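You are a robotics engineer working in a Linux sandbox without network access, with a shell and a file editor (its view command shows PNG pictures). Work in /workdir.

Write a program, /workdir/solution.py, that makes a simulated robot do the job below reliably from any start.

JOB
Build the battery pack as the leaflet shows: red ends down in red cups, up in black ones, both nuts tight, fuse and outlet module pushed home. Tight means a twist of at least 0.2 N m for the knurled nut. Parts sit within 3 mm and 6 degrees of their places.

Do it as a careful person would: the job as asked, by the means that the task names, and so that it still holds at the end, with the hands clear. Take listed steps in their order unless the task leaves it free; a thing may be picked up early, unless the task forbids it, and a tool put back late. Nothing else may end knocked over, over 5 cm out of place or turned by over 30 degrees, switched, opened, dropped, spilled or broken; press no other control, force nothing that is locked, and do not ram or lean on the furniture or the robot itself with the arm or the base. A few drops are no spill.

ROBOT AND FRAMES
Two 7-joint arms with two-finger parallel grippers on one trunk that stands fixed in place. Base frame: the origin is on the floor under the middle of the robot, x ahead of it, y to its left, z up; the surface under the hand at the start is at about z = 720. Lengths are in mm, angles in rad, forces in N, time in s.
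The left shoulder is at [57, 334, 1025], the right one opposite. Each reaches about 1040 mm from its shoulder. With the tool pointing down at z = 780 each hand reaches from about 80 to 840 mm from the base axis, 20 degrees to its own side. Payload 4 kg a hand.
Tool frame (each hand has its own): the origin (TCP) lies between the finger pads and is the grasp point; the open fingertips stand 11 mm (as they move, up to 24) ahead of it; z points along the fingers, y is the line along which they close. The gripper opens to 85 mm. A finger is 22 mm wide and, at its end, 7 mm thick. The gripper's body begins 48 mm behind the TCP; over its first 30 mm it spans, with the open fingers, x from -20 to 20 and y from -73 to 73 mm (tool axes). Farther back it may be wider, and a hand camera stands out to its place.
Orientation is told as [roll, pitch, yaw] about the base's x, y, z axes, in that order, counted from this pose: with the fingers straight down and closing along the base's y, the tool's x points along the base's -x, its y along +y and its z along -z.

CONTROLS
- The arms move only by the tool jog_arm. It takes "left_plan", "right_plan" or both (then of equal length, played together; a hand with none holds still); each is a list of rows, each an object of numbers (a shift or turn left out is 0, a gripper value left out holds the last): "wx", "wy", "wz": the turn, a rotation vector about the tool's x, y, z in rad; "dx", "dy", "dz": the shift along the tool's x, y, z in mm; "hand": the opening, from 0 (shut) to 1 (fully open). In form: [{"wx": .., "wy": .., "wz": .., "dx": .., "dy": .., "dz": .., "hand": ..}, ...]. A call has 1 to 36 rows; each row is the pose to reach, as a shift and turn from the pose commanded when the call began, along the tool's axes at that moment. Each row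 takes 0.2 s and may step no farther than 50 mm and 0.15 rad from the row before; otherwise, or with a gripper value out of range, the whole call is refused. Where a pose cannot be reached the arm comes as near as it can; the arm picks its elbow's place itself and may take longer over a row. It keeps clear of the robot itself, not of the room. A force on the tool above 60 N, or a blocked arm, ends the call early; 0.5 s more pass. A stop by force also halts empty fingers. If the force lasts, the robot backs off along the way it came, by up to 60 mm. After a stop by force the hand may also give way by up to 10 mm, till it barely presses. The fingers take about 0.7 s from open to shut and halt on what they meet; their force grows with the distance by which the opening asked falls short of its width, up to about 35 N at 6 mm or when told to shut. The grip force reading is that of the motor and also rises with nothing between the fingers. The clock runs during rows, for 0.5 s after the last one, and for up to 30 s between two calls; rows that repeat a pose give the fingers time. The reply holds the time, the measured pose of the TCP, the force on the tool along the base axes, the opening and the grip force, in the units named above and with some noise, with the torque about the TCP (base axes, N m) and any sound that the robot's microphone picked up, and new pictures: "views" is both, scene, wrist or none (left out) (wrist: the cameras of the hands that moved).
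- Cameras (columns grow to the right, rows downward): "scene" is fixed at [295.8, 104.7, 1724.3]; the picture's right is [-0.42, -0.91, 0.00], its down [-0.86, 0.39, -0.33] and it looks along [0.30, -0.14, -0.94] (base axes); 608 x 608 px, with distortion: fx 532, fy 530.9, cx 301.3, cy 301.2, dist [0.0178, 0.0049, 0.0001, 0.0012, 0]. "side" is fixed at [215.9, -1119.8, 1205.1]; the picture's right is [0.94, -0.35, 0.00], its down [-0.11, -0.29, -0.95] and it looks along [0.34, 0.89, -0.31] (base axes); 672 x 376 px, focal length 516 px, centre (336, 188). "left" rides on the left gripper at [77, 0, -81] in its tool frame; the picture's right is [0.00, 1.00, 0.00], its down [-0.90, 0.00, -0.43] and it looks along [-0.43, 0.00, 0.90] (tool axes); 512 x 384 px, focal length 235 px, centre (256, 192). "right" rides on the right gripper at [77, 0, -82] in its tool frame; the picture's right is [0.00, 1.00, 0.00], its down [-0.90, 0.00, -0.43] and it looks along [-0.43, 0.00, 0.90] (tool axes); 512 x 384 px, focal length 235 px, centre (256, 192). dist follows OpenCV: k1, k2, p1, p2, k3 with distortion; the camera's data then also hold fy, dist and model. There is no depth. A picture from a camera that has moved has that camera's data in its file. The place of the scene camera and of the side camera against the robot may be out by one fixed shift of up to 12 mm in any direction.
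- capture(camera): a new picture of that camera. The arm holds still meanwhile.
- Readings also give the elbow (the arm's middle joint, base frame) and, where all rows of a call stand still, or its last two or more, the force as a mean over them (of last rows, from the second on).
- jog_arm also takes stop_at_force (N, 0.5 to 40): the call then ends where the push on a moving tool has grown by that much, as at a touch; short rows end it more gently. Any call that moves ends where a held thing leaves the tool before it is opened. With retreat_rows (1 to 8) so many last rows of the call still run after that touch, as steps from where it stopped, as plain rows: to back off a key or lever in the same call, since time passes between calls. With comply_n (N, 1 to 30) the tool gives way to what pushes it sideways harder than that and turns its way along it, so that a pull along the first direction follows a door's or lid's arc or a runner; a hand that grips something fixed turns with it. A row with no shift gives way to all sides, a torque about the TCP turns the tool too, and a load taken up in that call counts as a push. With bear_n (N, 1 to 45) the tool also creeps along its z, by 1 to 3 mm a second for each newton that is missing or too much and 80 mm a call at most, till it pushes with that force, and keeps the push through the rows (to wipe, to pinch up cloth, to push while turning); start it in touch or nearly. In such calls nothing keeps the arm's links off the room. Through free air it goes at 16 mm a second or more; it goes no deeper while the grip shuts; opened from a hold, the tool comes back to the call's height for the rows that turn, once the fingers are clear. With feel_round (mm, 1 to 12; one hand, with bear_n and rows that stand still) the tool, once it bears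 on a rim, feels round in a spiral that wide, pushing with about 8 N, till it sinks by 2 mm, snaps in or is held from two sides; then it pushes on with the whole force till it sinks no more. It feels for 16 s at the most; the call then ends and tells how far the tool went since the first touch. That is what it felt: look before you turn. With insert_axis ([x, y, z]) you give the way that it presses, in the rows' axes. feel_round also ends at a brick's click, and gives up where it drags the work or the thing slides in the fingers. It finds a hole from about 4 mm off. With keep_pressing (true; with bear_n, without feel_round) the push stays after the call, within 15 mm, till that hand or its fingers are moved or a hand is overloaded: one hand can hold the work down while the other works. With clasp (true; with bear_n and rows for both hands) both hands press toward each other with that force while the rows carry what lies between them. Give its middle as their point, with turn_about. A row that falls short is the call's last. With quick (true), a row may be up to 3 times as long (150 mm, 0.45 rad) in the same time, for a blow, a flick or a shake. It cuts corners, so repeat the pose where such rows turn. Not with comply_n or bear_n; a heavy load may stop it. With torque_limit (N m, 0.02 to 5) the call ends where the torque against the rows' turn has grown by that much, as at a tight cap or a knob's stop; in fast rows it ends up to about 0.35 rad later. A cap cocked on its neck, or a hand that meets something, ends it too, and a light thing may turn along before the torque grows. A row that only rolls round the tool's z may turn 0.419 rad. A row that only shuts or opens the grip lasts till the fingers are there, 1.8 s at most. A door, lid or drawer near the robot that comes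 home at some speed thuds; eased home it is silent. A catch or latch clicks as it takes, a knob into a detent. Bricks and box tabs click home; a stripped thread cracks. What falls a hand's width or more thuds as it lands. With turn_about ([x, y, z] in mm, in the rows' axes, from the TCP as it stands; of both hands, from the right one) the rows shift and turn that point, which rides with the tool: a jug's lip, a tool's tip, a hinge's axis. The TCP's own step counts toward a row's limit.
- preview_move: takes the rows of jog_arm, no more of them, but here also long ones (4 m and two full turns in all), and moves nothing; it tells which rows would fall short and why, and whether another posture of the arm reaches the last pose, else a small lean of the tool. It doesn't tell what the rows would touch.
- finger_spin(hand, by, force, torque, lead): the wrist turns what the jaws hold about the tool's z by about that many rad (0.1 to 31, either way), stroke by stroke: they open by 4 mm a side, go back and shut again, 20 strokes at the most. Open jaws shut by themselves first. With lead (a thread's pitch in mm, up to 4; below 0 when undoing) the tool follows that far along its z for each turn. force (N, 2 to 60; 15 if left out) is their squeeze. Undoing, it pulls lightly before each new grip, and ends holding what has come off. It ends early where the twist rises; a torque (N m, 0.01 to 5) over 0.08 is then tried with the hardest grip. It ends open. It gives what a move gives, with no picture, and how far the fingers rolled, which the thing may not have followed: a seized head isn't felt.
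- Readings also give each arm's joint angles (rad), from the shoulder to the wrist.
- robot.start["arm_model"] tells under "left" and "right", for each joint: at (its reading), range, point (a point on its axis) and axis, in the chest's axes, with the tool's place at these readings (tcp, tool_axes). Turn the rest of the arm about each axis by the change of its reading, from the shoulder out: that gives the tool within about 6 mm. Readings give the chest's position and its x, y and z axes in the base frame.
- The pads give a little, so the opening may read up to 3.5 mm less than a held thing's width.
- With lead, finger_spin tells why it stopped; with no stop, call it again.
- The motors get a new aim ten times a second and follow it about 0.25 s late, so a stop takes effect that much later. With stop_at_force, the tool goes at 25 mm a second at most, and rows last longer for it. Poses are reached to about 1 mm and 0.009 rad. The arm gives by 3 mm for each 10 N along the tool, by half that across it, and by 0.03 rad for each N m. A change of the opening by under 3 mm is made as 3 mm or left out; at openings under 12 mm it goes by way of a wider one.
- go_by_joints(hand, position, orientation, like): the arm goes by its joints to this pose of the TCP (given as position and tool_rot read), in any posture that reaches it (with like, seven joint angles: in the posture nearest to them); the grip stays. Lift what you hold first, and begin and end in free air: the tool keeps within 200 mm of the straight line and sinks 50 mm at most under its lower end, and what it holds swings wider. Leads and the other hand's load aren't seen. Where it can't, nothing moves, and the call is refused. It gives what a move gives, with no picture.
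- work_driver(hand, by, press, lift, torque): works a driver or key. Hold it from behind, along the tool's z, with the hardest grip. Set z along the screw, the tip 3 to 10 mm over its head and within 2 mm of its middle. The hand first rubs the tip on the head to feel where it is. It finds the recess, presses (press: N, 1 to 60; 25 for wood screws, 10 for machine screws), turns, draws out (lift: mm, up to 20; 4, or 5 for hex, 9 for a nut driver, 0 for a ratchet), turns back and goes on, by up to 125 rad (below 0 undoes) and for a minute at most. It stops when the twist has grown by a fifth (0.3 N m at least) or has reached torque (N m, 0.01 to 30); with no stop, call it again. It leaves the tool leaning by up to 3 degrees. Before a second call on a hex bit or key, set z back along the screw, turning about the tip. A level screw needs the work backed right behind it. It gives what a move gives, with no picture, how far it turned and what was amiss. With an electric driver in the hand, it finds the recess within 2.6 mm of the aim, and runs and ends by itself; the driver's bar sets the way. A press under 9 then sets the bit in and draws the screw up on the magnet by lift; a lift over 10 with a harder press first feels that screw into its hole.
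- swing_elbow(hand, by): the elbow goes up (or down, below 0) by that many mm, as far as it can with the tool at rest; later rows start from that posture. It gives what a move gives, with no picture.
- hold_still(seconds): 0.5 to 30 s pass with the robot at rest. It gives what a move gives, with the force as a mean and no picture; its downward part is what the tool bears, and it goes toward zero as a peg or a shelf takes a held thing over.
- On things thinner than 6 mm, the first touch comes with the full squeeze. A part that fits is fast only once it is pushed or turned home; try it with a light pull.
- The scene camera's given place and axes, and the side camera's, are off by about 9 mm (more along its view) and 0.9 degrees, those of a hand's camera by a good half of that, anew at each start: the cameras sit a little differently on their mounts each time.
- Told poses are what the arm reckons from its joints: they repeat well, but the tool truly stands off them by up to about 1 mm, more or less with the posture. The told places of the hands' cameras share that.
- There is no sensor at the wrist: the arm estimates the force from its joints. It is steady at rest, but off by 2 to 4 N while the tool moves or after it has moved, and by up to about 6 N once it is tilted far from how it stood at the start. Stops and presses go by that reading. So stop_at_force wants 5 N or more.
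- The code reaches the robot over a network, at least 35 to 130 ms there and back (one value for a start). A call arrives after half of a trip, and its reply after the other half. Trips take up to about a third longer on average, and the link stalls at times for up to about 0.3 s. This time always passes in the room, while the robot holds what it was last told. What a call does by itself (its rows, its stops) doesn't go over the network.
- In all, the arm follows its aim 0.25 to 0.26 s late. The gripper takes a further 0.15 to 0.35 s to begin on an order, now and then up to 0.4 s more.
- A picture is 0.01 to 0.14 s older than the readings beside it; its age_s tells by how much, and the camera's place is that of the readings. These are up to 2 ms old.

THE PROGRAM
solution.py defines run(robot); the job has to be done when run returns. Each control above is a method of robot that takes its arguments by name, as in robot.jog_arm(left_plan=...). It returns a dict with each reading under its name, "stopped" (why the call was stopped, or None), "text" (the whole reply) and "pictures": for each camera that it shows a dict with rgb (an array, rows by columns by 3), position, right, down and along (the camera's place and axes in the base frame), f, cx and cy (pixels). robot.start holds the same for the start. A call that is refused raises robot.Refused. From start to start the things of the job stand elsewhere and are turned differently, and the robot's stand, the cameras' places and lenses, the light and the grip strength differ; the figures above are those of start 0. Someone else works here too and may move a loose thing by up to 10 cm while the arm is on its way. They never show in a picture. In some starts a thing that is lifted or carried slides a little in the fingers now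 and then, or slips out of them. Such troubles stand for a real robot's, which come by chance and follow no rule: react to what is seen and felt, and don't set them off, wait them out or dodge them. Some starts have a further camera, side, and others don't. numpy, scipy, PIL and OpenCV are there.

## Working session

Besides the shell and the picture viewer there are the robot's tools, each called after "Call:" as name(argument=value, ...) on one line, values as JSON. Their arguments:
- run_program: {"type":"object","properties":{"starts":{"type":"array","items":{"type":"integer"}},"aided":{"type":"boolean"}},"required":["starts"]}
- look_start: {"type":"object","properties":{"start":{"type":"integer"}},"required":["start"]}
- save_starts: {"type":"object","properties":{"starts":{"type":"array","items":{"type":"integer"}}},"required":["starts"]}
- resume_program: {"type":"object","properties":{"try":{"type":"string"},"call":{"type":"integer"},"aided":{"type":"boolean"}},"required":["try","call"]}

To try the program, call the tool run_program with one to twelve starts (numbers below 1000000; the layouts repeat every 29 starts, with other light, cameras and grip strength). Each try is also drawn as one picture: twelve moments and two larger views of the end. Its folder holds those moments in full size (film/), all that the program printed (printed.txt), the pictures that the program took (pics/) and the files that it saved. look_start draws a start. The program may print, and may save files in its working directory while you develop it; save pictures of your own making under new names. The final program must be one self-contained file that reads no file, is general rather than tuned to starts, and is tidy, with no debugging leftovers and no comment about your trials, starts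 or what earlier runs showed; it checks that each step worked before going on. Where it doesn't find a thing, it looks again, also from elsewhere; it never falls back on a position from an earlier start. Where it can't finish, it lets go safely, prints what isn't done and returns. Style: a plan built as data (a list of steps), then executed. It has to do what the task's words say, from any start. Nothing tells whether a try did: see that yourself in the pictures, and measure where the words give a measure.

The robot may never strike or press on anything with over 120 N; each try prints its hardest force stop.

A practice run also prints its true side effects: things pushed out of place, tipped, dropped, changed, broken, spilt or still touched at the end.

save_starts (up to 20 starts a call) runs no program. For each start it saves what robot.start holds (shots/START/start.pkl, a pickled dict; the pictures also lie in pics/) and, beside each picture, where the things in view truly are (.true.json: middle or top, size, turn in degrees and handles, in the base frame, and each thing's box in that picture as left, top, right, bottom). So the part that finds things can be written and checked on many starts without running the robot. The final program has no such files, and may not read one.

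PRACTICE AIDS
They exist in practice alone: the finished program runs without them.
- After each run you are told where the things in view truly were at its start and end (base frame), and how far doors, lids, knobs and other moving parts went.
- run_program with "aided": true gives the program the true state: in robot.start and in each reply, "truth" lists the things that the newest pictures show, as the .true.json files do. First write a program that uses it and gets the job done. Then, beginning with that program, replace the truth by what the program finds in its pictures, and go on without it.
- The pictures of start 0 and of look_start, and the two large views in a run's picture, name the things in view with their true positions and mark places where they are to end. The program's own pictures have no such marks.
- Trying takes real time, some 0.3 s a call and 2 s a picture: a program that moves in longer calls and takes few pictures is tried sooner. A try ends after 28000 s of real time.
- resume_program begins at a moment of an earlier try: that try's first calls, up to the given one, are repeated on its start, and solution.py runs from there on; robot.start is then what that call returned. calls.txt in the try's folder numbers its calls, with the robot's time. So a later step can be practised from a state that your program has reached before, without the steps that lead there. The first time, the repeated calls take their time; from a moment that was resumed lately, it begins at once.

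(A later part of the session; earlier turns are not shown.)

```bash
cd /workdir; cat dev/f.sh dev/lg.sh; awk '/STEP nut 2/{on=1} on' runs/020_start79/log.txt | grep -vE "swing_elb|quick|preview" | cut -c1-175 | head -120
```

```text
#!/bin/bash
# drop routine lines
grep -v "follow base\|  *miss\| q [LR]\| r3 .*o[0-9.]*$" | sed 's/ e\[[^]]*\]\/[0-9.]*//; s/finger_spin {hand: [a-z]*, /spin {/'
#!/bin/bash
# lg.sh run from to : compact log between two patterns
sed -n "/$2/,/$3/p" /workdir/runs/$1/log.txt | sed -e "s/{'quick': True}/q/; s/jog_arm //; s/{'stop_at_force': \([0-9.]*\)}/sf\1/; s/  */ /g; s/\[ /[/g; s/'//g; s/the right tool went since the first touch/went/; s/the left tool went since the first touch/went/" | cut -c1-${4:-190}
STEP nut 2 t849 call 499
 MOVE fetch right cost 7.2 [ 830.9 -334.2  750.6] z [ 0.71 -0.   -0.71] y [-0. -1.  0.] 26.0 0.5s
   v148 follow nut merit 0.38 moved [ 0.74 -0.77  0.  ] 2.15 err [-0.02 -0.01  0.  ]
   #504 t857.4 jog_arm {'stop_at_force': 10} R [ 831.9 -333.4  750.9] r6 e[0.2 0.6 0.3]/0.18 F[-0.1  1.  -2.4] o46.5
   #505 t859.1 jog_arm  R [ 832.1 -333.8  751.2] r1 e[0.4 0.2 0.6]/0.18 F[-0.4  0.8 -1.4] o25.2
 MOVE park right cost 3.1 [ 510.9 -126.3  758.2] z [ 0.35  0.61 -0.71] y [-0.87  0.5  -0.  ] None 0.4s
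   v149 load nut merit 0.43 off [-0.28  0.01 -0.04  0.01] far 0.57 [ 3.7  -0.05 -6.9  -4.85]
!! nut 2: the nut may have slid in the fingers
   #512 t872.8 jog_arm  R [ 511.2 -127.   823.8] r3 e[ 0.4 -0.6  0.4]/0.22 F[ 0.9  0.  -0.9] o25.2
   v150 EXAM nut merit 0.36 off [-0.18  0.04 -0.07  0.05] far 0.46 [ 0.05  0.15 -1.06 -2.32]
 MOVE park right cost 3.1 [ 503.5 -106.3  757.9] z [ 0.66 -0.17 -0.73] y [0.26 0.97 0.  ] None 0.5s
   v152 load nut merit 0.37 off [ 0.38 -0.03  0.12  0.1 ] far 0.62 [ 3.4  -0.03 -0.96 -4.84]
!! nut 2: the nut may have slid in the fingers
   #528 t893.7 jog_arm  R [ 503.3 -106.   824.3] r3 e[-0.1 -0.1  0.4]/0.28 F[-0.8  0.3 -2.2] o25.2
   v153 EXAM nut merit 0.34 off [-0.14 -0.16 -0.08  0.05] far 0.48 [2.13 0.16 1.19 0.15]
 MOVE park right cost 3.1 [ 531.7 -121.8  760.2] z [-0.48  0.48 -0.73] y [-0.71 -0.71 -0.  ] None 0.5s
   v155 load nut merit 0.55 off [ 0.18 -0.18  0.04  0.05] far 0.64 [ 3.7  -0.11 -6.06 -1.34]
   #542 t907.5 jog_arm  R [ 531.5 -121.   765.9] r1 e[-0.   0.8 -0.5]/0.08 F[2.2 1.5 2. ] o25.2
   #543 t909.3 jog_arm {'stop_at_force': 7.0} R [ 532.5 -121.8  757.3] r6 e[ 1.  -0.3  2.5]/0.34 F[ 1.7 -0.4  5.7] o25.2
   sink h -3.1 drift [ 1.  -0.8]
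   #544 t910.9 jog_arm  R [ 532.4 -121.8  757.4] r1 e[ 0.9 -0.3  2.6]/0.31 F[2.1 0.6 1.2] o40.0
   #545 t912.1 jog_arm  R [ 531.5 -121.4  797.3] r3 e[-0.   0.1  0.5]/0.31 F[ 0.9  0.7 -0.1] o40.0
   v156 follow nut merit 0.29 moved [ 3.95 -4.06  0.  ] 2.52 err [-0.19 -0.03 -0.09]
 MOVE fetch right cost 0.1 [ 523.9 -114.6  756.9] z [ 0.  0. -1.] y [ 0.46 -0.89  0.  ] 26.0 0.2s
   v157 follow nut merit 0.48 moved [-1.9   5.92  0.  ] 1.30 err [ 0.01  0.   -0.22]
   #551 t917.8 jog_arm {'stop_at_force': 10} R [ 522.5 -108.4  756.6] r5 e[ 0.5  0.2 -0.1]/0.24 F[ 0.8  0.3 -0.8] o46.0
   #552 t919.0 jog_arm  R [ 522.3 -108.5  756.5] r1 e[ 0.3  0.1 -0.2]/0.13 F[ 1.   0.5 -0.7] o26.0
 MOVE deliver right cost 0.0 [ 720.4 -167.5  852.2] z [-0. -0. -1.] y [ 0.28 -0.96  0.  ] None 0.0s
   v158 load nut merit 0.47 off [ 0.39 -0.04  0.16  0.07] far 0.65 [-2.36  0.07  3.89 -0.7 ]
!! nut 2: the nut may have slid in the fingers
   #556 t923.7 jog_arm  R [ 720.2 -167.7  925.1] r3 e[-0.3  0.2 -0.1]/0.12 F[ 1.7 -0.1 -2.1] o26.0
   v159 EXAM nut merit 0.43 off [-0.03  0.08  0.18  0.  ] far 0.48 [-0.8   0.07  1.85  0.68]
 MOVE deliver right cost 0.1 [ 721.3 -168.2  854.1] z [-0.01  0.01 -1.  ] y [-0.48 -0.88  0.  ] None 0.0s
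   v161 load nut merit 0.47 off [0.11 0.1  0.11 0.33] far 0.52 [-0.48 -0.02  0.91  1.43]
   v161 follow base merit 0.59 moved [0.31 0.87 0.  ] 0.14 err [-0.02  0.02 -0.89]
   #570 t935.7 jog_arm {'stop_at_force': 10} R [ 721.3 -167.7  865.9] r4 e[-0.1 -0.5  0.6]/0.24 F[ 2.8  1.2 -1.1] o26.0
   v162 load nut merit 0.50 off [0.11 0.04 0.11 0.31] far 0.54 [-0.68 -0.05  1.16  0.73]
   v162 follow base merit 0.60 moved [-0.29 -0.19  0.  ] 0.11 err [-0.02 -0.01 -0.66]
   miss 0.18 [ 0.03 -0.2  12.39  0.11 -0.09  0.09]
   #572 t938.6 jog_arm {'stop_at_force': 7.0} R [ 721.6 -167.9  847.2] r9 e[ 0.3 -0.2 -0.7]/0.00 F[ 1.3 -0.2  1.1] o26.0
   sink h -6.3 drift [ 0.3 -0.2]
!! nut 2: the nut does not take the thread this way up
   #573 t939.9 jog_arm  R [ 721.4 -168.2  897.8] r3 e[ 0.1 -0.5 -0.1]/0.00 F[ 1.1  0.  -1.1] o26.0
   v163 EXAM nut merit 0.28 off [ 0.02  0.13  0.04 -0.  ] far 0.44 [-0.12 -0.07 -3.01 -0.37]
 MOVE park right cost 10.7 [ 521.1 -109.8  755.7] z [-0.01 -0.01 -1.  ] y [ 0.5  -0.87 -0.  ] None 0.5s
   v165 load nut merit 0.41 off [ 0.18  0.03  0.06 -0.08] 
   #587 t951.1 jog_arm  R [ 521.3 -109.6  761.2] r1 e[ 0.4  0.3 -0.5]/0.12 F[1.9 1.7 0.6] o26.0
   #588 t953.0 jog_arm {'stop_at_force': 7.0} R [ 520.8 -109.8  756.4] r6 e[-0.2 -0.   6.3]/0.15 F[-0.2  1.5  0.8] o26.0
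      > touch
   sink h 0.7 drift [-0.5 -0.2]
   #589 t954.3 jog_arm  R [ 520.9 -109.7  756.4] r1 e[0.1 0.1 0. ]/0.00 F[0.2 1.8 0.3] o40.0
   #590 t955.6 jog_arm  R [ 520.5 -109.6  799. ] r3 e[-0.3  0.2  0.6]/0.11 F[ 0.9  0.5 -2.2] o40.0
   v166 follow nut merit 0.61 moved [-0.73 -0.11  0.  ] 0.53 err [0.02 0.01 0.06]
 MOVE fetch left cost 7.7 [ 518.5 -107.9  764.5] z [ 0.03 -0.1  -0.99] y [-0.96 -0.27 -0.  ] 26.0 0.9s
   v167 follow nut merit 0.02 moved [ 5.83 -1.1   0.  ] 2.21 err [ 0.01 -0.    0.  ]
!! nut 2: the nut is not where it was
   #595 t961.6 jog_arm  L [ 515.8 -107.3  833.2] r3 e[0.1 0.7 0.6]/0.06 F[-1.1  1.5  0.1] o46.5
STOCK missing [] fuse[ 567 -287  740]/90 outl[ 592 -406  747] nut[582 -98 740]
 MOVE fetch right cost 0.1 [581.6 -97.8 756.9] z [ 0.  0. -1.] y [ 0.5  -0.87 -0.  ] 26.0 0.2s
   v180 follow nut merit 0.53 moved [1.54 1.29 0.  ] 2.67 err [-0.   -0.   -0.29]
   #625 t1002.0 jog_arm {'stop_at_force': 10} R [583.2 -96.9 756.4] r5 e[ 0.1 -0.4 -0.2]/0.24 F[0.3 0.5 0. ] o46.0
   #626 t1003.7 jog_arm  R [583.2 -97.1 756.9] r1 e[ 0.1 -0.6  0.3]/0.27 F[-0.2  0.7 -0.9] o26.0
 MOVE deliver right cost 0.1 [ 719.8 -168.   852.7] z [ 0.  0. -1.] y [ 0.88 -0.48  0.  ] None 0.0s
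   v181 load nut merit 0.49 off [ 0.18  0.12  0.06 -0.09] far 0.62 [-1.84 -0.04  3.19  0.04]
!! nut 2: the nut may have slid in the fingers
   #631 t1009.9 jog_arm  R [ 720.  -167.9  925.1] r3 e[-0.2  0.4 -0.7]/0.06 F[ 0.5  0.6 -2.5] o26.0
   v182 EXAM nut merit 0.44 off [-0.05 -0.02  0.14  0.  ] far 0.48 [-0.81 -0.01  1.51  0.31]
 MOVE deliver right cost 0.2 [ 720.1 -168.4  854.2] z [-0.  0. -1.] y [-0.96 -0.28  0.  ] None 0.0s
   v184 load nut merit 0.34 off [0.02 0.02 0.01 0.06] 
   v184 follow base merit 0.77 moved [0.23 0.93 0.  ] 0.20 err [ 0.01 -0.   -1.1 ]
   #647 t1027.0 jog_arm {'stop_at_force': 10} R [ 719.9 -167.7  864.9] r4 e[-0.1 -0.2 -0.2]/0.36 F[ 1.7  1.4 -0.6] o26.0
   v185 load nut merit 0.40 off [0.05 0.06 0.03 0.1 ] 
   v185 follow base merit 0.77 moved [ 0.24 -0.25  0.  ] 0.06 err [-0.01 -0.01 -1.12]
   miss 0.19 [-0.32  0.02 11.78 -0.08 -0.34  0.19]
   #649 t1029.3 jog_arm {'stop_at_force': 7.0} R [ 720.4 -168.1  860.4] r9 e[ 0.5 -0.4 12.9]/0.00 F[1.7 0.4 0. ] o26.0
      > touch
   sink h 7.3 drift [ 0.5 -0.4]
   #650 t1031.3 jog_arm {'stop_at_force': 7.0} R [ 720.3 -168.3  847. ] r7 e[-0.1 -0.2 -0.5]/0.00 F[1.2 1.2 0.3] o26.0
   sink h -6.1 drift [-0.1 -0.2]
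   #651 t1032.7 jog_arm  R [ 720.4 -168.4  847.2] r1 e[ 0.  -0.3 -0.3]/0.54 F[ 0.8  1.4 -0.4] o40.0
   #652 t1033.9 jog_arm  R [ 720.4 -167.9  889.6] r3 e[0.  0.2 0.1]/0.44 F[ 0.2  0.1 -1.7] o40.0
   v186 follow base merit 0.63 moved [-0.01  0.06  0.  ] 0.14 err [-0.01  0.01 -1.1 ]
   v186 bears nut False share 1.00 [0.27 0.44] [ 720. -167.  835.]
!! nut 2: the nut is not seen in its place
   #654 t1035.7 jog_arm  R [ 720.6 -167.8  939.3] r3 e[ 0.2  0.2 -0.3]/0.37 F[ 0.8  0.1 -1.2] o40.0
STOCK missing [] fuse[ 567 -287  740]/90 outl[ 592 -407  747] nut[ 720 -167  835]
   v199 follow base merit 0.61 moved [-0.12  0.65  0.  ] 0.24 err [-0.    0.02 -1.13]
   #684 t1070.9 jog_arm  R [ 719.7 -166.4  865.8] r3 e[0.4 0.2 0.1]/0.21 F[ 0.3  1.  -1.7] o38.5
   v200 follow base merit 0.62 moved [ 0.28 -0.2   0.  ] 0.06 err [-0.01 -0.   -0.97]
   GAUGE -1.00 base [718.27 -89.1  732.     0.     0.     1.32]
   #686 t1073.0 jog_arm {'stop_at_force': 10} R [ 719.1 -166.7  846.1] r4 e[-0.2 -0.1 -0.3]/0.22 F[2.3 0.4 0.3] o38.5
   #687 t1135.4 finger_spin {'hand': 'right', 'by': 31, 'force': 15, 'torque': 0.33, 'lead': 1.0} R [ 719.5 -167.9  846.6]  F[ 0.1  1.7 -1.2] o38.5 q7 -2.7 E[ 412 -198 1215]
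      >  {'fingers rolled': 15.184, 'strokes': 6} 
   #688 t1136.2 jog_arm  R [ 719.5 -166.1  846.7] r1 e[0.2 0.5 0.1]/0.15 F[ 0.6 -0.1 -0.8] o38.5
   #689 t1207.9 finger_spin {'hand': 'right', 'by': 31, 'force': 15, 'torque': 0.33, 'lead': 1.0} R [ 719.5 -167.1  847.4]  F[ 0.1  1.4 -2. ] o38.5 q7 -2.7 E[ 412 -199 1215]
      >  {'fingers rolled': 15.708, 'strokes': 6} 
   #690 t1208.7 jog_arm  R [ 719.8 -167.2  847.5] r1 e[ 0.5 -0.6  0.1]/0.25 F[0.5 2.3 0.4] o38.5
   #691 t1281.4 finger_spin {'hand': 'right', 'by': 31, 'force': 15, 'torque': 0.33, 'lead': 1.0} R [ 719.5 -166.9  846.6]  F[ 1.4  1.6 -0.1] o38.5 q7 -2.7 E[ 409 -195 1217]
      >  {'fingers rolled': 15.708, 'strokes': 6} 
   #692 t1282.2 jog_arm  R [ 719.  -166.4  845.8] r1 e[-0.3  0.2 -0.8]/0.29 F[ 1.3  0.8 -0.8] o38.5
   #693 t1354.5 finger_spin {'hand': 'right', 'by': 31, 'force': 15, 'torque': 0.33, 'lead': 1.0} R [ 719.  -167.5  845.7]  F[1.5 1.  0.1] o38.5 q7 -2.7 E[ 409 -197 1218]
      >  {'fingers rolled': 15.708, 'strokes': 6} 
   #694 t1355.3 jog_arm  R [ 719.2 -166.1  844.7] r1 e[-0.1  0.5 -1. ]/0.23 F[ 1.5  0.6 -1.1] o38.5
   #695 t1427.8 finger_spin {'hand': 'right', 'by': 31, 'force': 15, 'torque': 0.33, 'lead': 1.0} R [ 718.4 -167.8  846.4]  F[-0.2  1.4  0.6] o38.5 q7 -2.7 E[ 410 -195 1216]
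      >  {'fingers rolled': 15.708, 'strokes': 6} 
   #696 t1428.7 jog_arm  R [ 719.3 -167.5  846.2] r1 e[ 0.  -0.9 -0.2]/0.12 F[ 1.   0.8 -1.6] o38.5
   #697 t1500.6 finger_spin {'hand': 'right', 'by': 31, 'force': 15, 'torque': 0.33, 'lead': 1.0} R [ 718.6 -166.7  846.4]  F[ 1.4  2.3 -1.2] o38.5 q7 -2.7 E[ 411 -194 1213]
      >  {'fingers rolled': 15.708, 'strokes': 6} 
   #698 t1501.4 jog_arm  R [ 719.2 -167.4  846.5] r1 e[-0.1 -0.8  0.1]/0.45 F[ 0.7  2.8 -1. ] o38.5
   #699 t1574.0 finger_spin {'hand': 'right', 'by': 31, 'force': 15, 'torque': 0.33, 'lead': 1.0} R [ 717.9 -167.5  847.4]  F[-0.3  0.2  0.6] o38.5 q7 -2.7 E[ 407 -193 1220]
      >  {'fingers rolled': 15.708, 'strokes': 6} 
   #700 t1574.8 jog_arm  R [ 718.9 -167.   846.9] r1 e[-0.4 -0.4 -0.5]/0.24 F[ 0.5  2.7 -0.8] o38.5
   #701 t1575.8 jog_arm  R [ 719.5 -166.8  861.7] r2 e[ 0.4 -0.   0.5]/0.11 F[ 2.   1.5 -1.9] o38.5
   v201 follow base merit 0.54 moved [-0.82  0.67  0.  ] 0.27 err [-0.   -0.02 -1.05]
   GAUGE 7.25 base [717.44 -88.43 732.     0.     0.     1.04]
   #703 t1577.0 jog_arm  R [ 719.3 -167.7  888.2] r1 e[ 0.  -0.9 -1.2]/0.10 F[-0.2  1.8 -2.2] o38.5
   v202 follow base merit 0.57 moved [-0.05 -0.58  0.  ] 0.02 err [ 0.    0.02 -1.19]
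   v202 bears nut True share 1.00 [0.53 0.63] [ 719. -167.  837.]
!! nut 2: the nut is not tight
   #705 t1578.7 jog_arm  R [ 719.3 -167.6  938.4] r3 e[ 0.  -0.4 -0.5]/0.06 F[-0.1  1.1 -1.9] o38.5
```

```bash
cd /workdir/runs/020_start79; python - <<'E'
import cv2,numpy as np,sys
sys.path.insert(0,'/workdir/dev')
ims=[]
for k in (148,149,150,151,155,156,157,158,159,160,166,167,180,182,186,202):
    im=cv2.imread('g%03d.jpg'%k)
    m=((im[...,2]>200)&(im[...,0]>200)&(im[...,1]<90))|((im[...,0]>200)&(im[...,1]>200)&(im[...,2]<70))
    m[:30]=0; ys,xs=np.nonzero(m)
    cx,cy=(int(np.median(xs)),int(np.median(ys))) if len(xs) and k not in (186,202) else (512,540)
    h=120; cx=np.clip(cx,h,1024-h); cy=np.clip(cy,h,768-h); c=cv2.resize(im[cy-h:cy+h,cx-h:cx+h],(360,360),interpolation=cv2.INTER_CUBIC); cv2.putText(c,str(k),(4,20),0,.7,(0,255,255),2); ims.append(c)
cv2.imwrite('/workdir/v/m.jpg',np.vstack([np.hstack(ims[i:i+4]) for i in range(0,16,4)]),[1,88])
E
```

```text
(no output)
```

View /workdir/v/m.jpg

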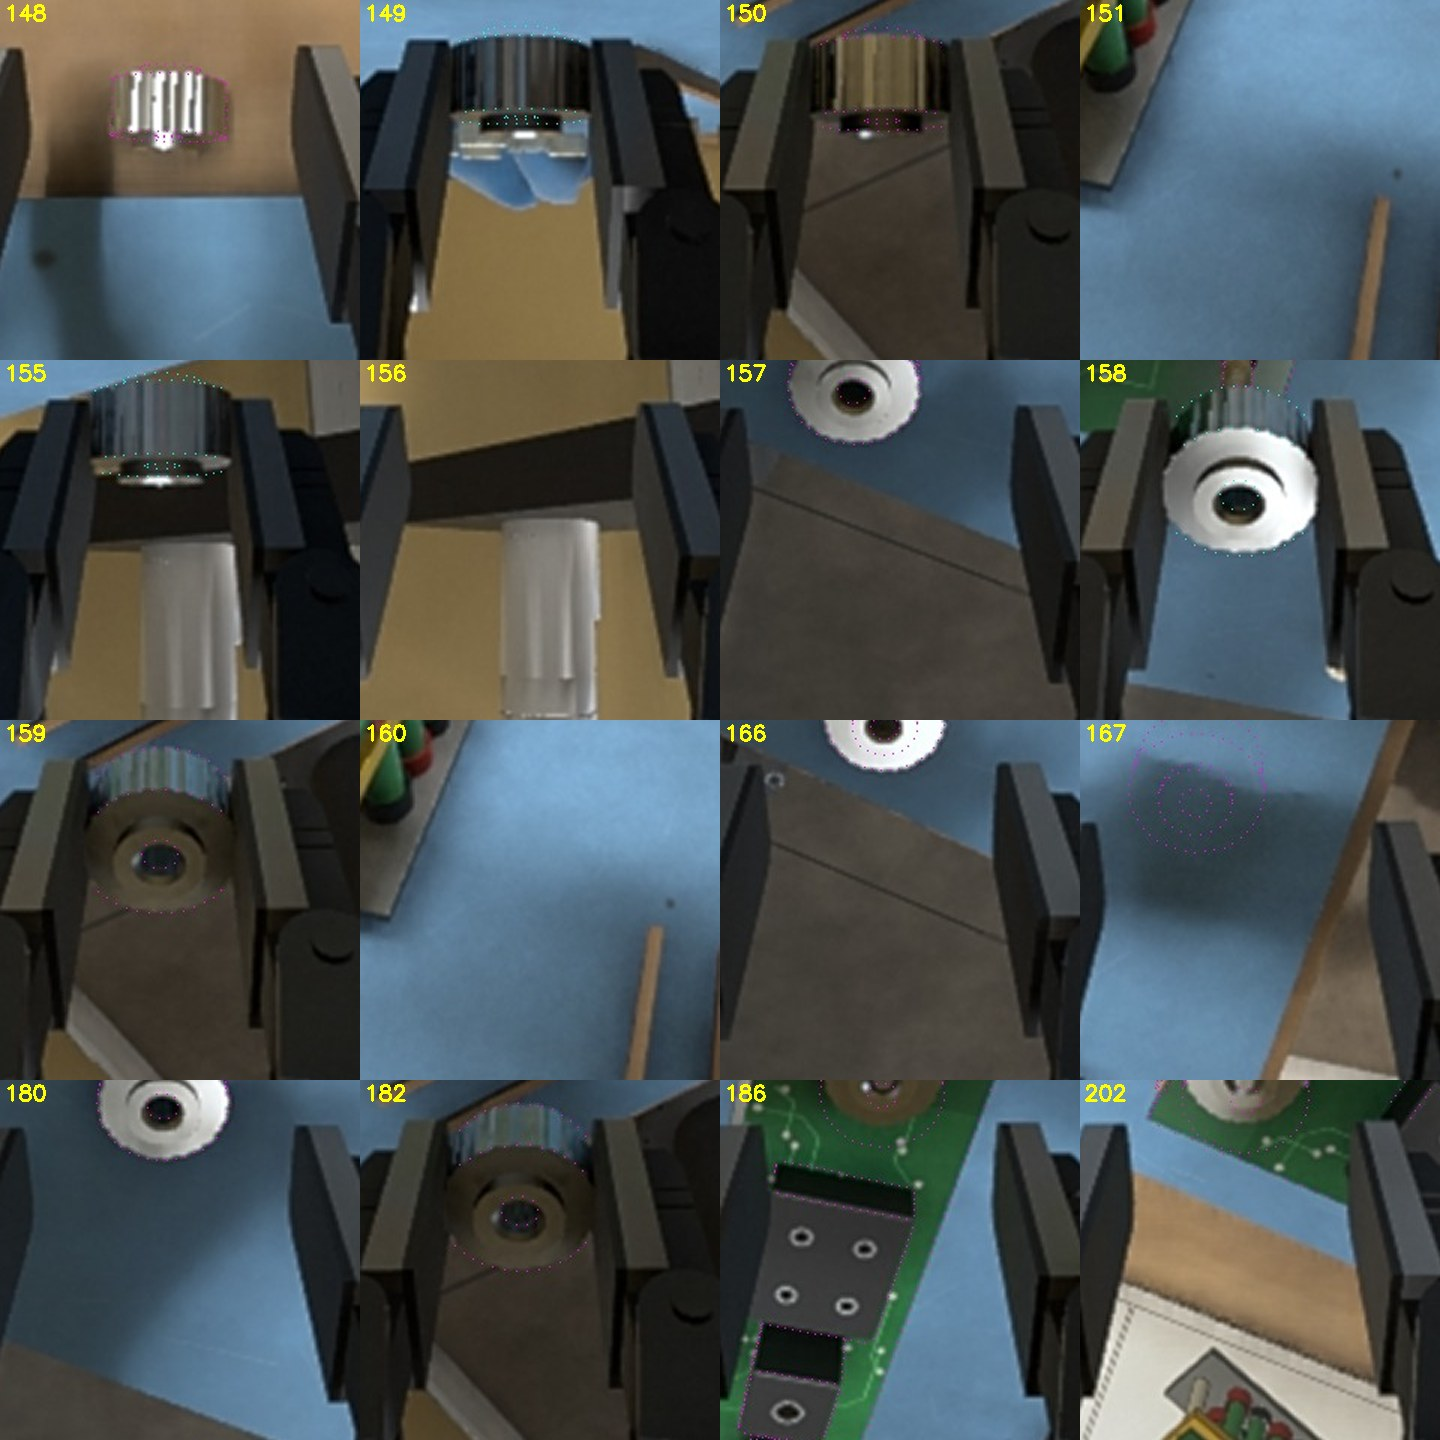

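```bash
cd /workdir; grep STOCK runs/020_start88/log.txt | sed -E 's/(cell|slee|hold|boar|red |blue|blac|nut)\[[^]]*\](\/[0-9]+)? ?//g' | cut -c1-200;  awk '/STEP outlet/{on=1} on' runs/020_start88/log.txt | grep -vE "swing_elb|quick|preview|STOCK" | cut -c1-175 | head -40; grep -h "outl" runs/015_start59/log.txt | head -5 | sed -E 's/(cell|slee|hold|boar|red |blue|blac|nut)\[[^]]*\](\/[0-9]+)? ?//g'| cut -c1-200;  awk '/STEP outlet/{on=1} on' runs/020_start89/log.txt | grep -vE "swing_elb|quick|preview|STOCK" | cut -c1-175 | head -20
```

```text
STOCK missing [] fuse[ 855 -380  728]/90 outl[ 893 -313  735]/180
STOCK missing [] fuse[ 855 -379  728]/90 outl[ 893 -312  735]/180 
STOCK missing ['outlet'] 
STOCK missing [] outl[ 968 -296  742]/75
STOCK missing ['outlet'] 
STOCK missing [] outl[911  81 735]/90
STOCK missing ['outlet'] 
STOCK missing ['outlet'] 
STOCK missing ['outlet'] 
STOCK missing ['outlet'] 
STEP outlet module t1071 call 524
 MOVE fetch right cost 9.3 [ 881.2 -306.   752.7] z [ 0.44 -0.25 -0.87] y [-0.49 -0.87 -0.  ] 29.5 1.8s
   v151 follow outlet merit 0.01 moved [ 0.18 -0.3   0.  ] 0.91 err [-0.01 -0.   -0.  ]
!! outlet module: the outlet is not where it was
   #528 t1079.8 jog_arm  R [ 882.  -305.8  837.4] r3 e[0.4 0.2 0.1]/0.33 F[ 2.3 -0.1  0.2] o49.5
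!! outlet module: no outlet was found
 MOVE push right cost 25.9 [ 960.2 -286.   783. ] z [ 0.72  0.41 -0.56] y [-0.5   0.87 -0.  ] 0 1.6s
   v188 follow outlet merit 0.00 moved [0. 0. 0.] 0.00 err [0. 0. 0.]
!! outlet module: the outlet is not where it was
!! outlet module: no outlet was found
 MOVE fetch left cost 8.1 [886.   82.2 750.6] z [ 0.79 -0.02 -0.62] y [-0.03 -1.   -0.  ] 35.7 2.7s
   v225 follow outlet merit 0.34 moved [-0.13 -0.45  0.  ] 0.73 err [ 0.08 -0.01 -0.02]
   #694 t1411.5 jog_arm {'stop_at_force': 10} L [885.7  81.3 750.8] r6 e[-0.1 -0.1  0.2]/0.13 F[-2.4  0.2  0.9] o56.3
   #695 t1413.1 jog_arm  L [885.7  81.8 750.4] r1 e[-0.1  0.4 -0.2]/0.12 F[-0.9 -1.2  0.7] o0.0
   #696 t1414.5 jog_arm  L [886.4  81.5 750.4] r1 e[ 0.6  0.1 -0.2]/0.09 F[-1.5 -1.6  1.4] o44.0
!! outlet module: the fingers did not shut on the outlet
   #697 t1415.8 jog_arm  L [886.1  81.7 799.7] r3 e[ 0.3  0.3 -0.9]/0.09 F[-0.7 -1.1 -0.4] o44.0
!! outlet module: no outlet was found
!! outlet module: no outlet was found
!! outlet module: no outlet was found
!! outlet module: no outlet was found
!! Not done: outlet module
END t1836 calls 909
STOCK missing [] fuse[ 854 -378  728]/90 outl[ 891 -311  735]/180
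STOCK missing ['board'] fuse[ 854 -377  728]/90 outl[ 892 -311  735]/180
STOCK missing ['board'] fuse[ 854 -378  728]/90 outl[ 892 -311  735]/180
STOCK missing ['board'] fuse[ 854 -378  728]/90 outl[ 891 -312  735]/180
STOCK missing ['board'] fuse[ 854 -377  728]/90 outl[ 892 -311  735]/180
STEP outlet module t1440 call 773
 MOVE fetch right cost 6.2 [ 885.  -235.9  748. ] z [ 0.37 -0.02 -0.93] y [-0.04 -1.    0.  ] 35.7 0.3s
   v217 follow outlet merit 0.81 moved [-0.94  0.47  0.  ] 0.10 err [-0.09  0.01  0.13]
   #777 t1446.3 jog_arm {'stop_at_force': 10} R [ 882.8 -235.5  746.1] r5 e[-1.3 -0.1 -2.1]/0.47 F[ 0.6 -0.7  0.8] o56.2
   #778 t1448.2 jog_arm  R [ 882.8 -235.5  746.4] r1 e[-1.3 -0.1 -1.8]/0.47 F[ 0.7 -0.7  0.7] o36.0
 MOVE hand_over right cost 5.3 [586.4  87.4 906.1] z [ 0.26  0.95 -0.17] y [-0.96  0.26 -0.03] 29.5 1.4s
   v218 load outlet merit 0.52 off [-0.33 -0.16 -0.06  0.17] far 0.60 [ 2.12 -0.09 -2.42  0.31]
   #795 t1470.7 jog_arm  L [583.7 147.5 909.2] r2 e[-0.1 -0.3  0.3]/0.18 F[-1.8 -2.6  2.1] o45.7
   #796 t1472.2 jog_arm {'stop_at_force': 10} L [590.6 125.  905.2] r3 e[0.5 0.  0.2]/0.20 F[-2.2 -3.2  2.2] o45.7
   offered moved [ 0.07  0.02 -0.1 ]
   #798 t1474.3 jog_arm  L [590.5 125.  905.1] r1 e[0.4 0.  0.1]/0.15 F[-1.9 -2.6  2.4] o29.9
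   #799 t1475.5 jog_arm  R [586.2  87.  906.1] r1 e[ 0.1 -0.4  0.2]/0.06 F[ 1.5  1.5 -0.8] o47.5
   #800 t1476.7 jog_arm  R [567.5  20.6 918.4] r3 e[-0.1 -0.3  0.8]/0.17 F[1.  1.6 0.6] o47.5
 MOVE deliver left cost 0.5 [718.6 -49.3 864.6] z [ 0.01 -0.5  -0.87] y [-1.   -0.01  0.  ] None 0.0s
   v221 load outlet merit 0.78 off [-0.05 -0.13  0.07 -0.45] far 0.84 [-1.16 -0.12  1.81 -0.72]
   v221 follow base merit 0.57 moved [-0.71 -0.58  0.  ] 0.40 err [ 0.25 -0.02 -0.2 ]
   #806 t1483.8 jog_arm {'stop_at_force': 10} L [717.9 -50.  876.6] r6 e[-0.  -0.1 -0.4]/0.24 F[-2.6 -2.3  0.6] o29.9
   v222 load outlet merit 0.77 off [-0.13 -0.13  0.08 -0.6 ] far 0.87 [-1.25 -0.11  1.83 -0.8 ]
!! outlet module: the outlet may have slid in the fingers
   #808 t1485.3 jog_arm  L [717.6 -50.  926.4] r3 e[-0.3 -0.1 -0.6]/0.20 F[-1.6 -2.  -1.3] o29.9
```

```bash
cd /workdir; cat dev/t39.py; cd dev; python t39.py 020_start88 152 12
```

```text
from t30 import *
run,k0,n=sys.argv[1],int(sys.argv[2]),int(sys.argv[3])
ims=[]
for e in items(f'/workdir/runs/{run}/views.pkl'):
    if k0<=e['k']<k0+n:
        im=cv2.imdecode(e['pic']['rgb'],1)[...,::-1].copy(); cv2.putText(im,str(e['k']),(5,20),0,0.7,(0,255,255),2); ims.append(im)
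while len(ims)%3: ims.append(ims[0]*0)
cv2.imwrite('/workdir/v/m.jpg',np.vstack([np.hstack(ims[i:i+3]) for i in range(0,len(ims),3)]),[1,88])
```

View /workdir/v/m.jpg

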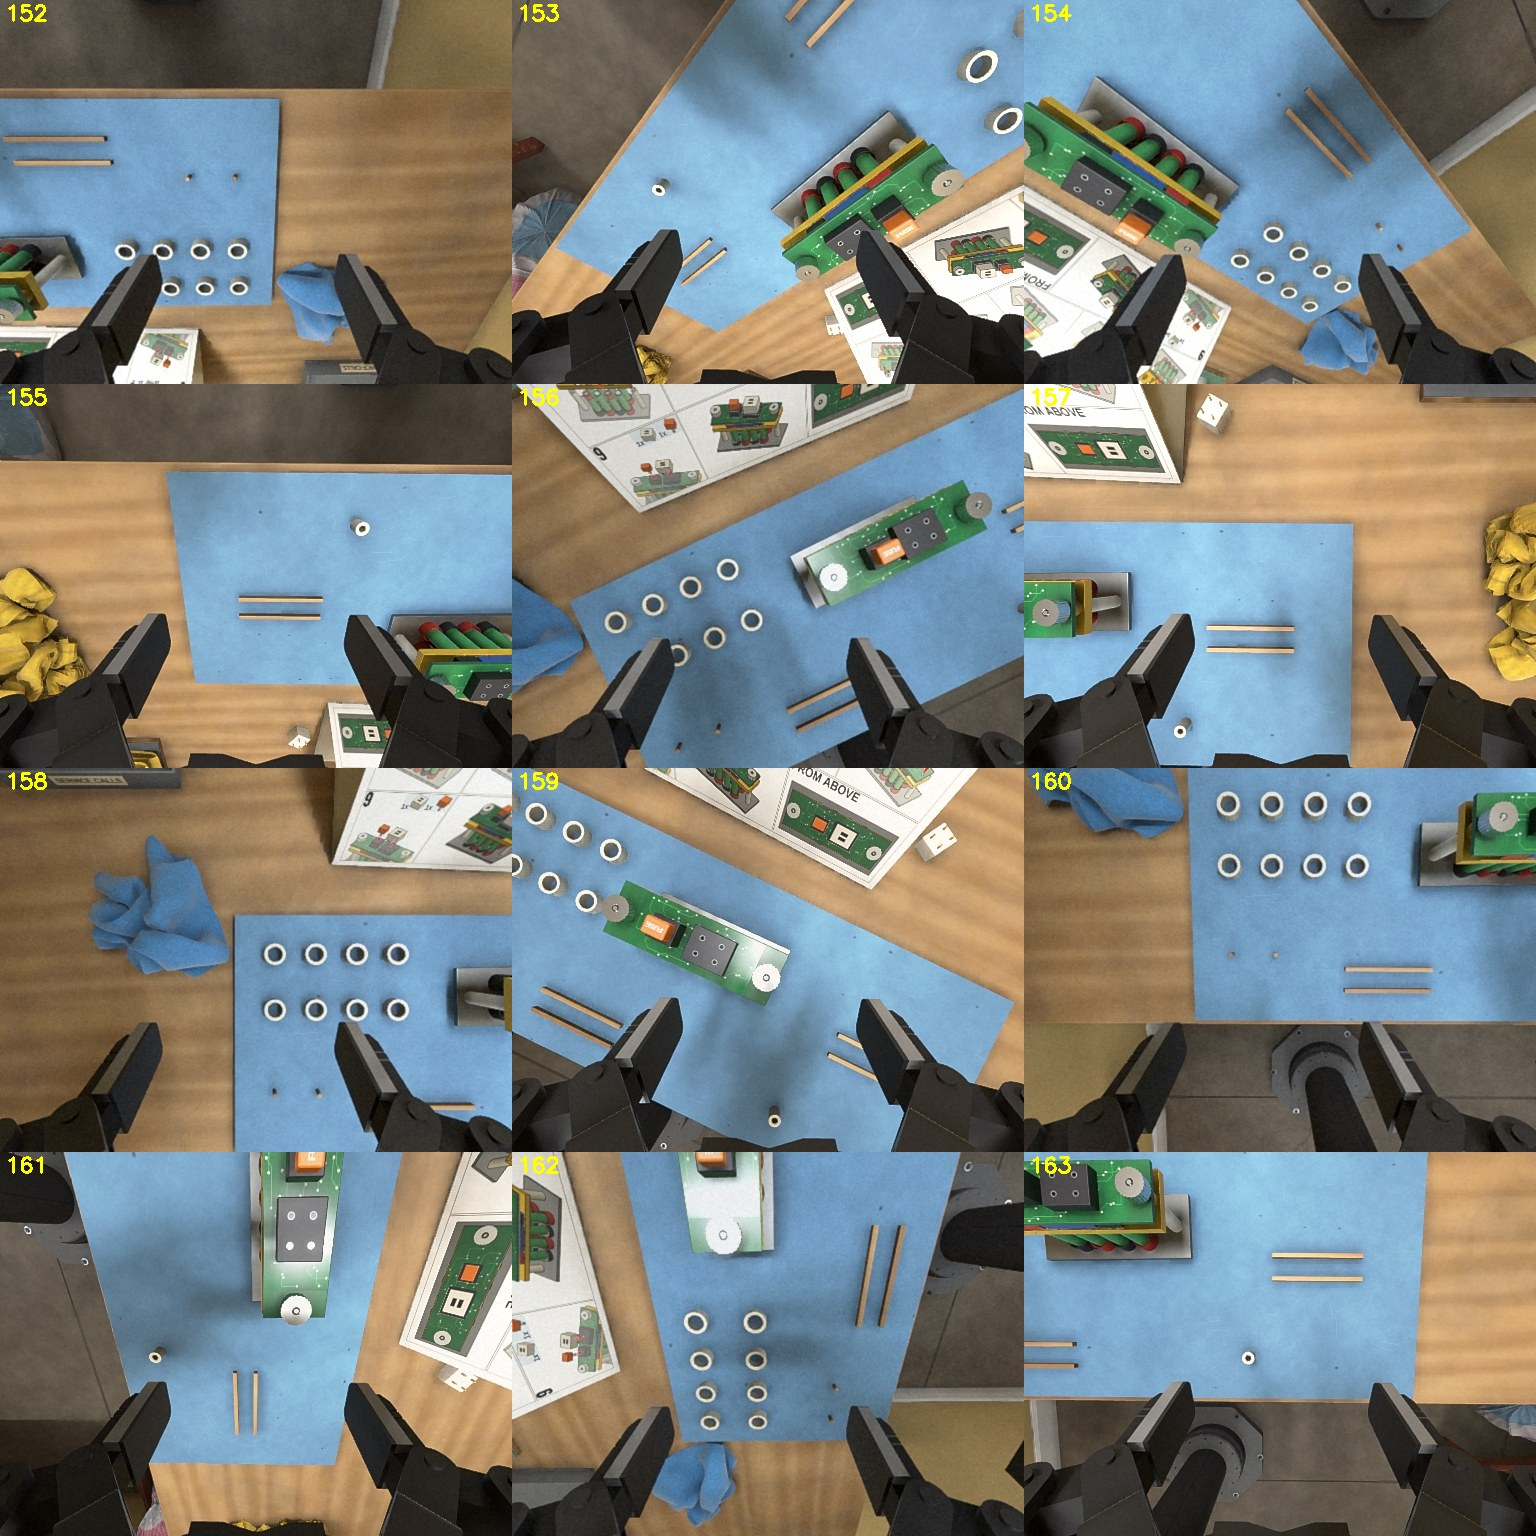

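```bash
cd /workdir; awk '/STEP fuse/{on=1} /STEP outlet/{on=0} on' runs/020_start74/log.txt | grep -vE "swing_elb|quick|preview|STOCK|follow base|r3 e" | sed -E "s/jog_arm //; s/'stop_at_force'/sf/; s/  +/ /g" | cut -c1-165 | head -70
```

```text
STEP fuse t952 call 441
 MOVE fetch right cost 9.9 [ 560.5 -462.8 758.7] z [-0.03 -0.06 -1. ] y [ 0.88 -0.47 0. ] 21.2 10.8s
 v123 follow fuse merit 0.69 moved [0.42 0.77 0. ] 0.21 err [-0.02 -0. -0.01]
 #446 t971.6 {sf: 10} R [ 561.3 -461.9 758.7] r5 e[ 0.3 0.1 -0. ]/0.15 F[-0.8 0.3 2. ] o42.0
 #447 t973.5 R [ 561.4 -462. 758.6] r1 e[ 0.4 0. -0.1]/0.15 F[-1. 0.3 2.3] o22.0
 MOVE park right cost 9.0 [513.9 87. 758.6] z [-0.07 -0.03 -1. ] y [ 0.38 -0.92 -0. ] None 7.2s
 v124 load fuse merit 0.25 off [ 0.01 0.32 -0. -0. ] far 0.31 [-1.08 0.25 -0.36 -1.63]
 #451 t985.4 R [513.9 87.3 765.1] r1 e[ 0.1 -0. 0.5]/0.18 F[0.7 0.6 2.1] o22.0
 #452 t987.4 {sf: 7.0} R [514.1 87.2 758.5] r6 e[ 0.3 -0.1 5.5]/0.13 F[-0.9 3.3 1.9] o22.0
 > touch
 sink h -0.1 drift [ 0.2 -0.1]
 #453 t988.6 R [514.1 87.1 758.3] r1 e[ 0. -0.1 -0.2]/0.00 F[-0.8 3.3 1.4] o35.6
 v125 follow fuse merit 0.69 moved [0.31 0.49 0. ] 0.13 err [-0.01 0.01 0.02]
 MOVE fetch right cost 5.0 [495.2 79.6 758.6] z [ 0.65 0.27 -0.71] y [ 0.38 -0.92 -0. ] 21.2 0.5s
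 v126 follow fuse merit 0.78 moved [ 0.28 -0.23 0. ] 0.38 err [ 0.04 -0.01 -0.02]
 #460 t995.6 {sf: 10} R [495.7 79.4 758.4] r5 e[ 0.3 -0.1 -0.2]/0.28 F[ 0.8 -1.5 1. ] o41.6
 #461 t997.0 R [495.7 79.4 758.3] r1 e[ 0.3 -0.1 -0.3]/0.28 F[ 0.8 -0.9 1.2] o22.0
 MOVE deliver right cost 0.8 [ 700.7 -162.9 866.5] z [ 0.71 0. -0.71] y [-0. 1. 0.] None 0.0s
 v127 load fuse merit 0.76 off [-0.03 -0.09 -0.01 0.03] far 0.82 [-3.28 -0.08 4.45 6.12]
 #465 t1003.5 {sf: 10} R [ 700.5 -164. 884.6] r4 e[-0.5 -0.6 -0. ]/0.09 F[ 1.4 -1. -0.5] o22.0
 v128 load fuse merit 0.72 off [-0.12 -0.05 -0.03 -0.16] far 0.80 [-0.15 -0.04 0.31 -1.97]
 miss 1.07 [-1.07 -0.58 19.36 0.05 -0.2 0.03]
 v129 load fuse merit 0.73 off [-0.09 -0.07 -0.02 -0.09] far 0.80 [-0.24 -0.07 0.37 -1.28]
 miss 0.64 [ 0.5 0.23 19.25 0.05 -0.1 -0.01]
 v130 load fuse merit 0.73 off [-0.1 -0.06 -0.02 -0.11] far 0.80 [-0.37 -0.09 0.54 -1.39]
 miss 0.65 [-0.46 0.78 19.72 -0.35 -0.09 -0.02]
 v131 load fuse merit 0.71 off [-0.07 -0.07 -0.01 -0.04] far 0.84 [-3.42 -0.07 4.64 6.11]
!! fuse: the fuse may have slid in the fingers
right hand would fall short: row 15, 16, 17, 18, 19, 20, 21, 22, 23, 24, 25 (row 15: joint 7 at its end (1 is at the should
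 v132 EXAM fuse merit 0.51 off [-0.13 0.22 -0.08 0.22] far 0.59 [-0.34 0.22 -0.3 4.15]
 MOVE deliver right cost 3.0 [ 701.3 -163.5 865.2] z [ 0.75 -0. -0.66] y [0. 1. 0.] None 0.0s
right hand would fall short: row 15, 16 (row 15: joint 7 at its end (1 is at the shoulder); short by 
 v134 load fuse merit 0.37 off [ 0.23 -0.24 0.04 0.13] far 0.78 [-3.24 -0.17 8.08 2.45]
!! fuse: the fuse may have slid in the fingers
 v135 EXAM fuse merit 0.28 off [0.15 0.01 0.03 0.07] far 0.56 [-0.07 0.13 3.08 0.6 ]
 MOVE deliver right cost 4.6 [ 698.8 -163.6 867. ] z [ 0.76 -0. -0.65] y [0. 1. 0.] None 0.0s
 v137 load fuse merit 0.58 off [ 0.09 -0.28 0.04 -0.1 ] far 0.84 [-3.97 -0.2 6.11 2.76]
 #508 t1045.3 {sf: 10} R [ 698.4 -163.5 885.3] r4 e[-0. -0.2 0.1]/0.24 F[-0.9 1.2 0.4] o22.0
 v138 load fuse merit 0.58 off [ 0.13 -0.3 0.04 -0.02] far 0.81 [-3.22 -0.27 4.99 4.29]
 miss 0.36 [ 0.48 -0.12 19.57 -0.02 0.26 -0.16]
 #510 t1047.5 {sf: 7.0} R [ 698.3 -163.2 883. ] r13 e[-0.1 0.3 22.9]/0.35 F[0.8 1.7 0.6] o22.0
 > touch
 sink h 17.3 drift [-0.1 0.3]
 #511 t1064.6 {'bear_n': 8, 'feel_round': 3, 'insert_axis': [0.76, -0.0, 0.65]} R [ 693.1 -163.4 877.1] r1 e[-5.2 -0.2 -5.9]/1.56 F[-2.2 -1.5 9.2] o22.0
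 > {'the right tool went since the first touch': [-5.0, 0.0, -5.7]} 
 #512 t1066.1 {sf: 7.0} R [ 692.9 -163.3 877. ] r9 e[-0.2 0.1 16.9]/0.29 F[-2.2 1.4 -0.4] o22.0
 > touch
 sink h 11.3 drift [-0.2 0.1]
 #513 t1068.5 {sf: 22.0} R [ 692.8 -163.3 876.7] r15 e[-0.1 0. 28.6]/0.96 F[-3.2 -0.3 0.4] o22.0
 > touch
 sink h 11.0 drift [-0.1 -0. ]
!! fuse: the fuse does not go in
 v139 EXAM fuse merit 0.51 off [-0.25 0.04 -0.06 0.21] far 0.53 [-0.42 0.04 -0.13 1.06]
 MOVE deliver right cost 7.1 [ 698.2 -163.7 866.7] z [ 0.76 0. -0.64] y [0. 1. 0.] None 0.0s
 v141 load fuse merit 0.50 off [ 0.16 -0.22 0.04 0.01] far 0.77 [-0.39 -0.21 2.03 -5.65]
 #529 t1085.7 {sf: 10} R [ 698.4 -163. 884.5] r4 e[-0.3 0.4 -0.5]/0.24 F[ 0.9 0.4 -0.7] o22.0
 v142 load fuse merit 0.55 off [ 0.2 -0.32 0.05 0.05] far 0.77 [-1.89 -0.28 3.46 2.28]
 miss 0.27 [ 0.19 0.2 19.01 -0.11 -0.07 0.01]
 #531 t1087.8 {sf: 7.0} R [ 698.3 -163.2 882.3] r13 e[-0.1 -0.2 22.4]/0.21 F[-0.5 1.7 -0.6] o22.0
 > touch
 sink h 16.8 drift [-0.1 -0.2]
 #532 t1105.0 {'bear_n': 8, 'feel_round': 3, 'insert_axis': [0.77, -0.0, 0.64]} R [ 697.8 -162.4 880.2] r1 e[-0.5 0.8 -2.1]/3.52 F[ 2. -0.7 6.1] o22.0
 > {'the right tool went since the first touch': [-0.7, 0.9, -2.2]} 
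 #533 t1106.4 {sf: 7.0} R [ 696.6 -162.1 880.2] r11 e[-1.2 0.3 20.3]/0.89 F[2.5 0.6 1.6] o22.0
 > touch
 sink h 14.7 drift [-1.2 0.3]
!! fuse: the fuse does not go in
 v143 EXAM fuse merit 0.34 off [-0.54 0.09 -0.19 -0.28] far 0.42 [-0.24 0.08 -0.66 -2.65]
 #548 t1123.5 {sf: 7.0} R [520.2 89.6 782.5] r17 e[-0.1 0. 26.9]/0.10 F[-0.2 0.9 3.1] o22.0
 > touch
```

```bash
cd /workdir; for r in runs/019* runs/020*; do echo "${r:9} $(grep GAUGE $r/log.txt | head -4 | sed -E 's/.*base \[ *([-0-9.]+) +([-0-9.]+) .* ([-0-9.]+) *\]/(\1 \2 \3)/' | tr '\n' ' ') fuse: $(awk '/STEP fuse/{on=1} /STEP outlet/{on=0} on' $r/log.txt | grep -E 'MOVE|!!' | sed -E 's/.*MOVE (.)[a-z_]* (.).*/\1\2/; s/.*slid.*/S/; s/.*not go in.*/N/; s/.*slipped.*/D/' | tr '\n' ' ')"; done
```

```text
start61 (720.73 -140.7 0.3) (720.74 -139.88 0.08) (720.57 -139.53 0.06) (720.37 -139.83 -0.02)  fuse: fr dr 
start62 (721.16 -90.15 0.26) (720.05 -89.55 0.6) (719.78 -88.88 0.47) (719.33 -89.24 0.55)  fuse: fl dl S dl 
start63 (721.28 -141.07 0.12) (720.87 -141.12 -0.07) (720.82 -140.22 -0.12) (720.22 -140.21 0.12)  fuse: fr dr S D fl hl S hl dr S dr 
start64 (719.77 -192.29 -0.15) (719.99 -192.49 -0.51) (719.25 -191.57 -0.44) (719.3 -191.84 -0.43)  fuse: fr dr S dr S dr 
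start65 (720.48 -40.19 0.14) (720.24 -40.24 0.15) (719.65 -40.71 -0.08) (719.33 -41.08 -0.29)  fuse: fl dl 
start66 (720.72 -90.33 0.13) (719.59 -89.38 0.66) (719.38 -89.13 0.52) (719.24 -89.34 0.32)  fuse: fr dr S dr 
start67 (719.76 -140.43 0.21) (720.4 -140.04 -0.54) (720.74 -139.34 -0.79) (720.16 -139.94 -0.53)  fuse: fr dr 
start68 (720.59 -39.11 0.13) (721.47 -38. -0.9) (720.52 -38.38 -1.2) (719.99 -38.13 -1.32)  fuse: fl hl S hl dr 
start69 (719.77 -140.9 0.3) (719.85 -140.33 0.14) (719.37 -139.95 -0.1) (719. -140.13 0.14)  fuse: fr dr S dr 
start70 (720.89 -90.33 0.11) (718.81 -89.26 0.77) (718.28 -88.55 0.73) (717.74 -89.31 0.72)  fuse: fr hr S hr dl S dl 
start71 (720.25 8.69 0.14) (720.35 9.32 -0.3) (720.2 10.79 -0.54) (720.02 10.8 -0.48)  fuse: fr dr S dr S dr 
start72 (720.31 -90.84 0.21) (717.38 -88.88 1.46) (717.2 -88.61 1.46) (716.77 -88.88 1.52)  fuse: fr hr S hr dl S dl 
start73 (720.06 -40.1 0.16) (723.07 -39.03 -1.67) (722.4 -38.01 -1.82) (721.9 -38.2 -2.15)  fuse: fl dl 
start74 (719.79 -190.36 0.3) (719.71 -190.13 0.23) (719.73 -189.41 0.07) (719.94 -189.54 0.13)  fuse: fr pr fr dr S dr S dr N dr N fr dr 
start75 (720. -90.76 -0.07) (717.67 -88.42 1.93) (717.64 -88.08 1.84) (717.14 -88.53 1.95)  fuse: fr hr dl 
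start76 (720.59 -90.14 0.33) (717.53 -88.41 1.66) (718.19 -87.78 1.64) (717.98 -87.93 1.54)  fuse: fr pr fl dl 
start77 (720.32 -89.82 0.26) (713.11 -85.72 3.74) (713.18 -85.31 4.36) (712.83 -85.28 4.32)  fuse: fr pr S pr fr pr fr pr S dr 
start78 (720.83 -191.4 0.) (720.98 -190.77 -0.17) (721.45 -190.2 -0.29) (721.26 -191. -0.39)  fuse: fr pr fr dr 
start79 (720.13 -90.42 0.56) (718.48 -89.64 1.54) (718.27 -89.1 1.32) (717.44 -88.43 1.04)  fuse: 
start87 (719.68 -40.98 0.03) (719.43 -40.04 0.01) (719.48 -39.57 -0.29) (718.41 -40.09 -0.51)  fuse: fr dr 
start88 (722.1 -91.37 0.36) (720.2 -89.91 1.11) (719.83 -89.59 1.09) (719.28 -89.65 1.28)  fuse: fr pr fr dr S dr 
start89 (720.67 -41.18 0.13) (720.72 -40.34 0.15) (720.54 -38.97 -0.27) (719.8 -39.05 -0.09)  fuse: fr hr S hr dl S dl S dl N dl N fl pl fl dl 
```

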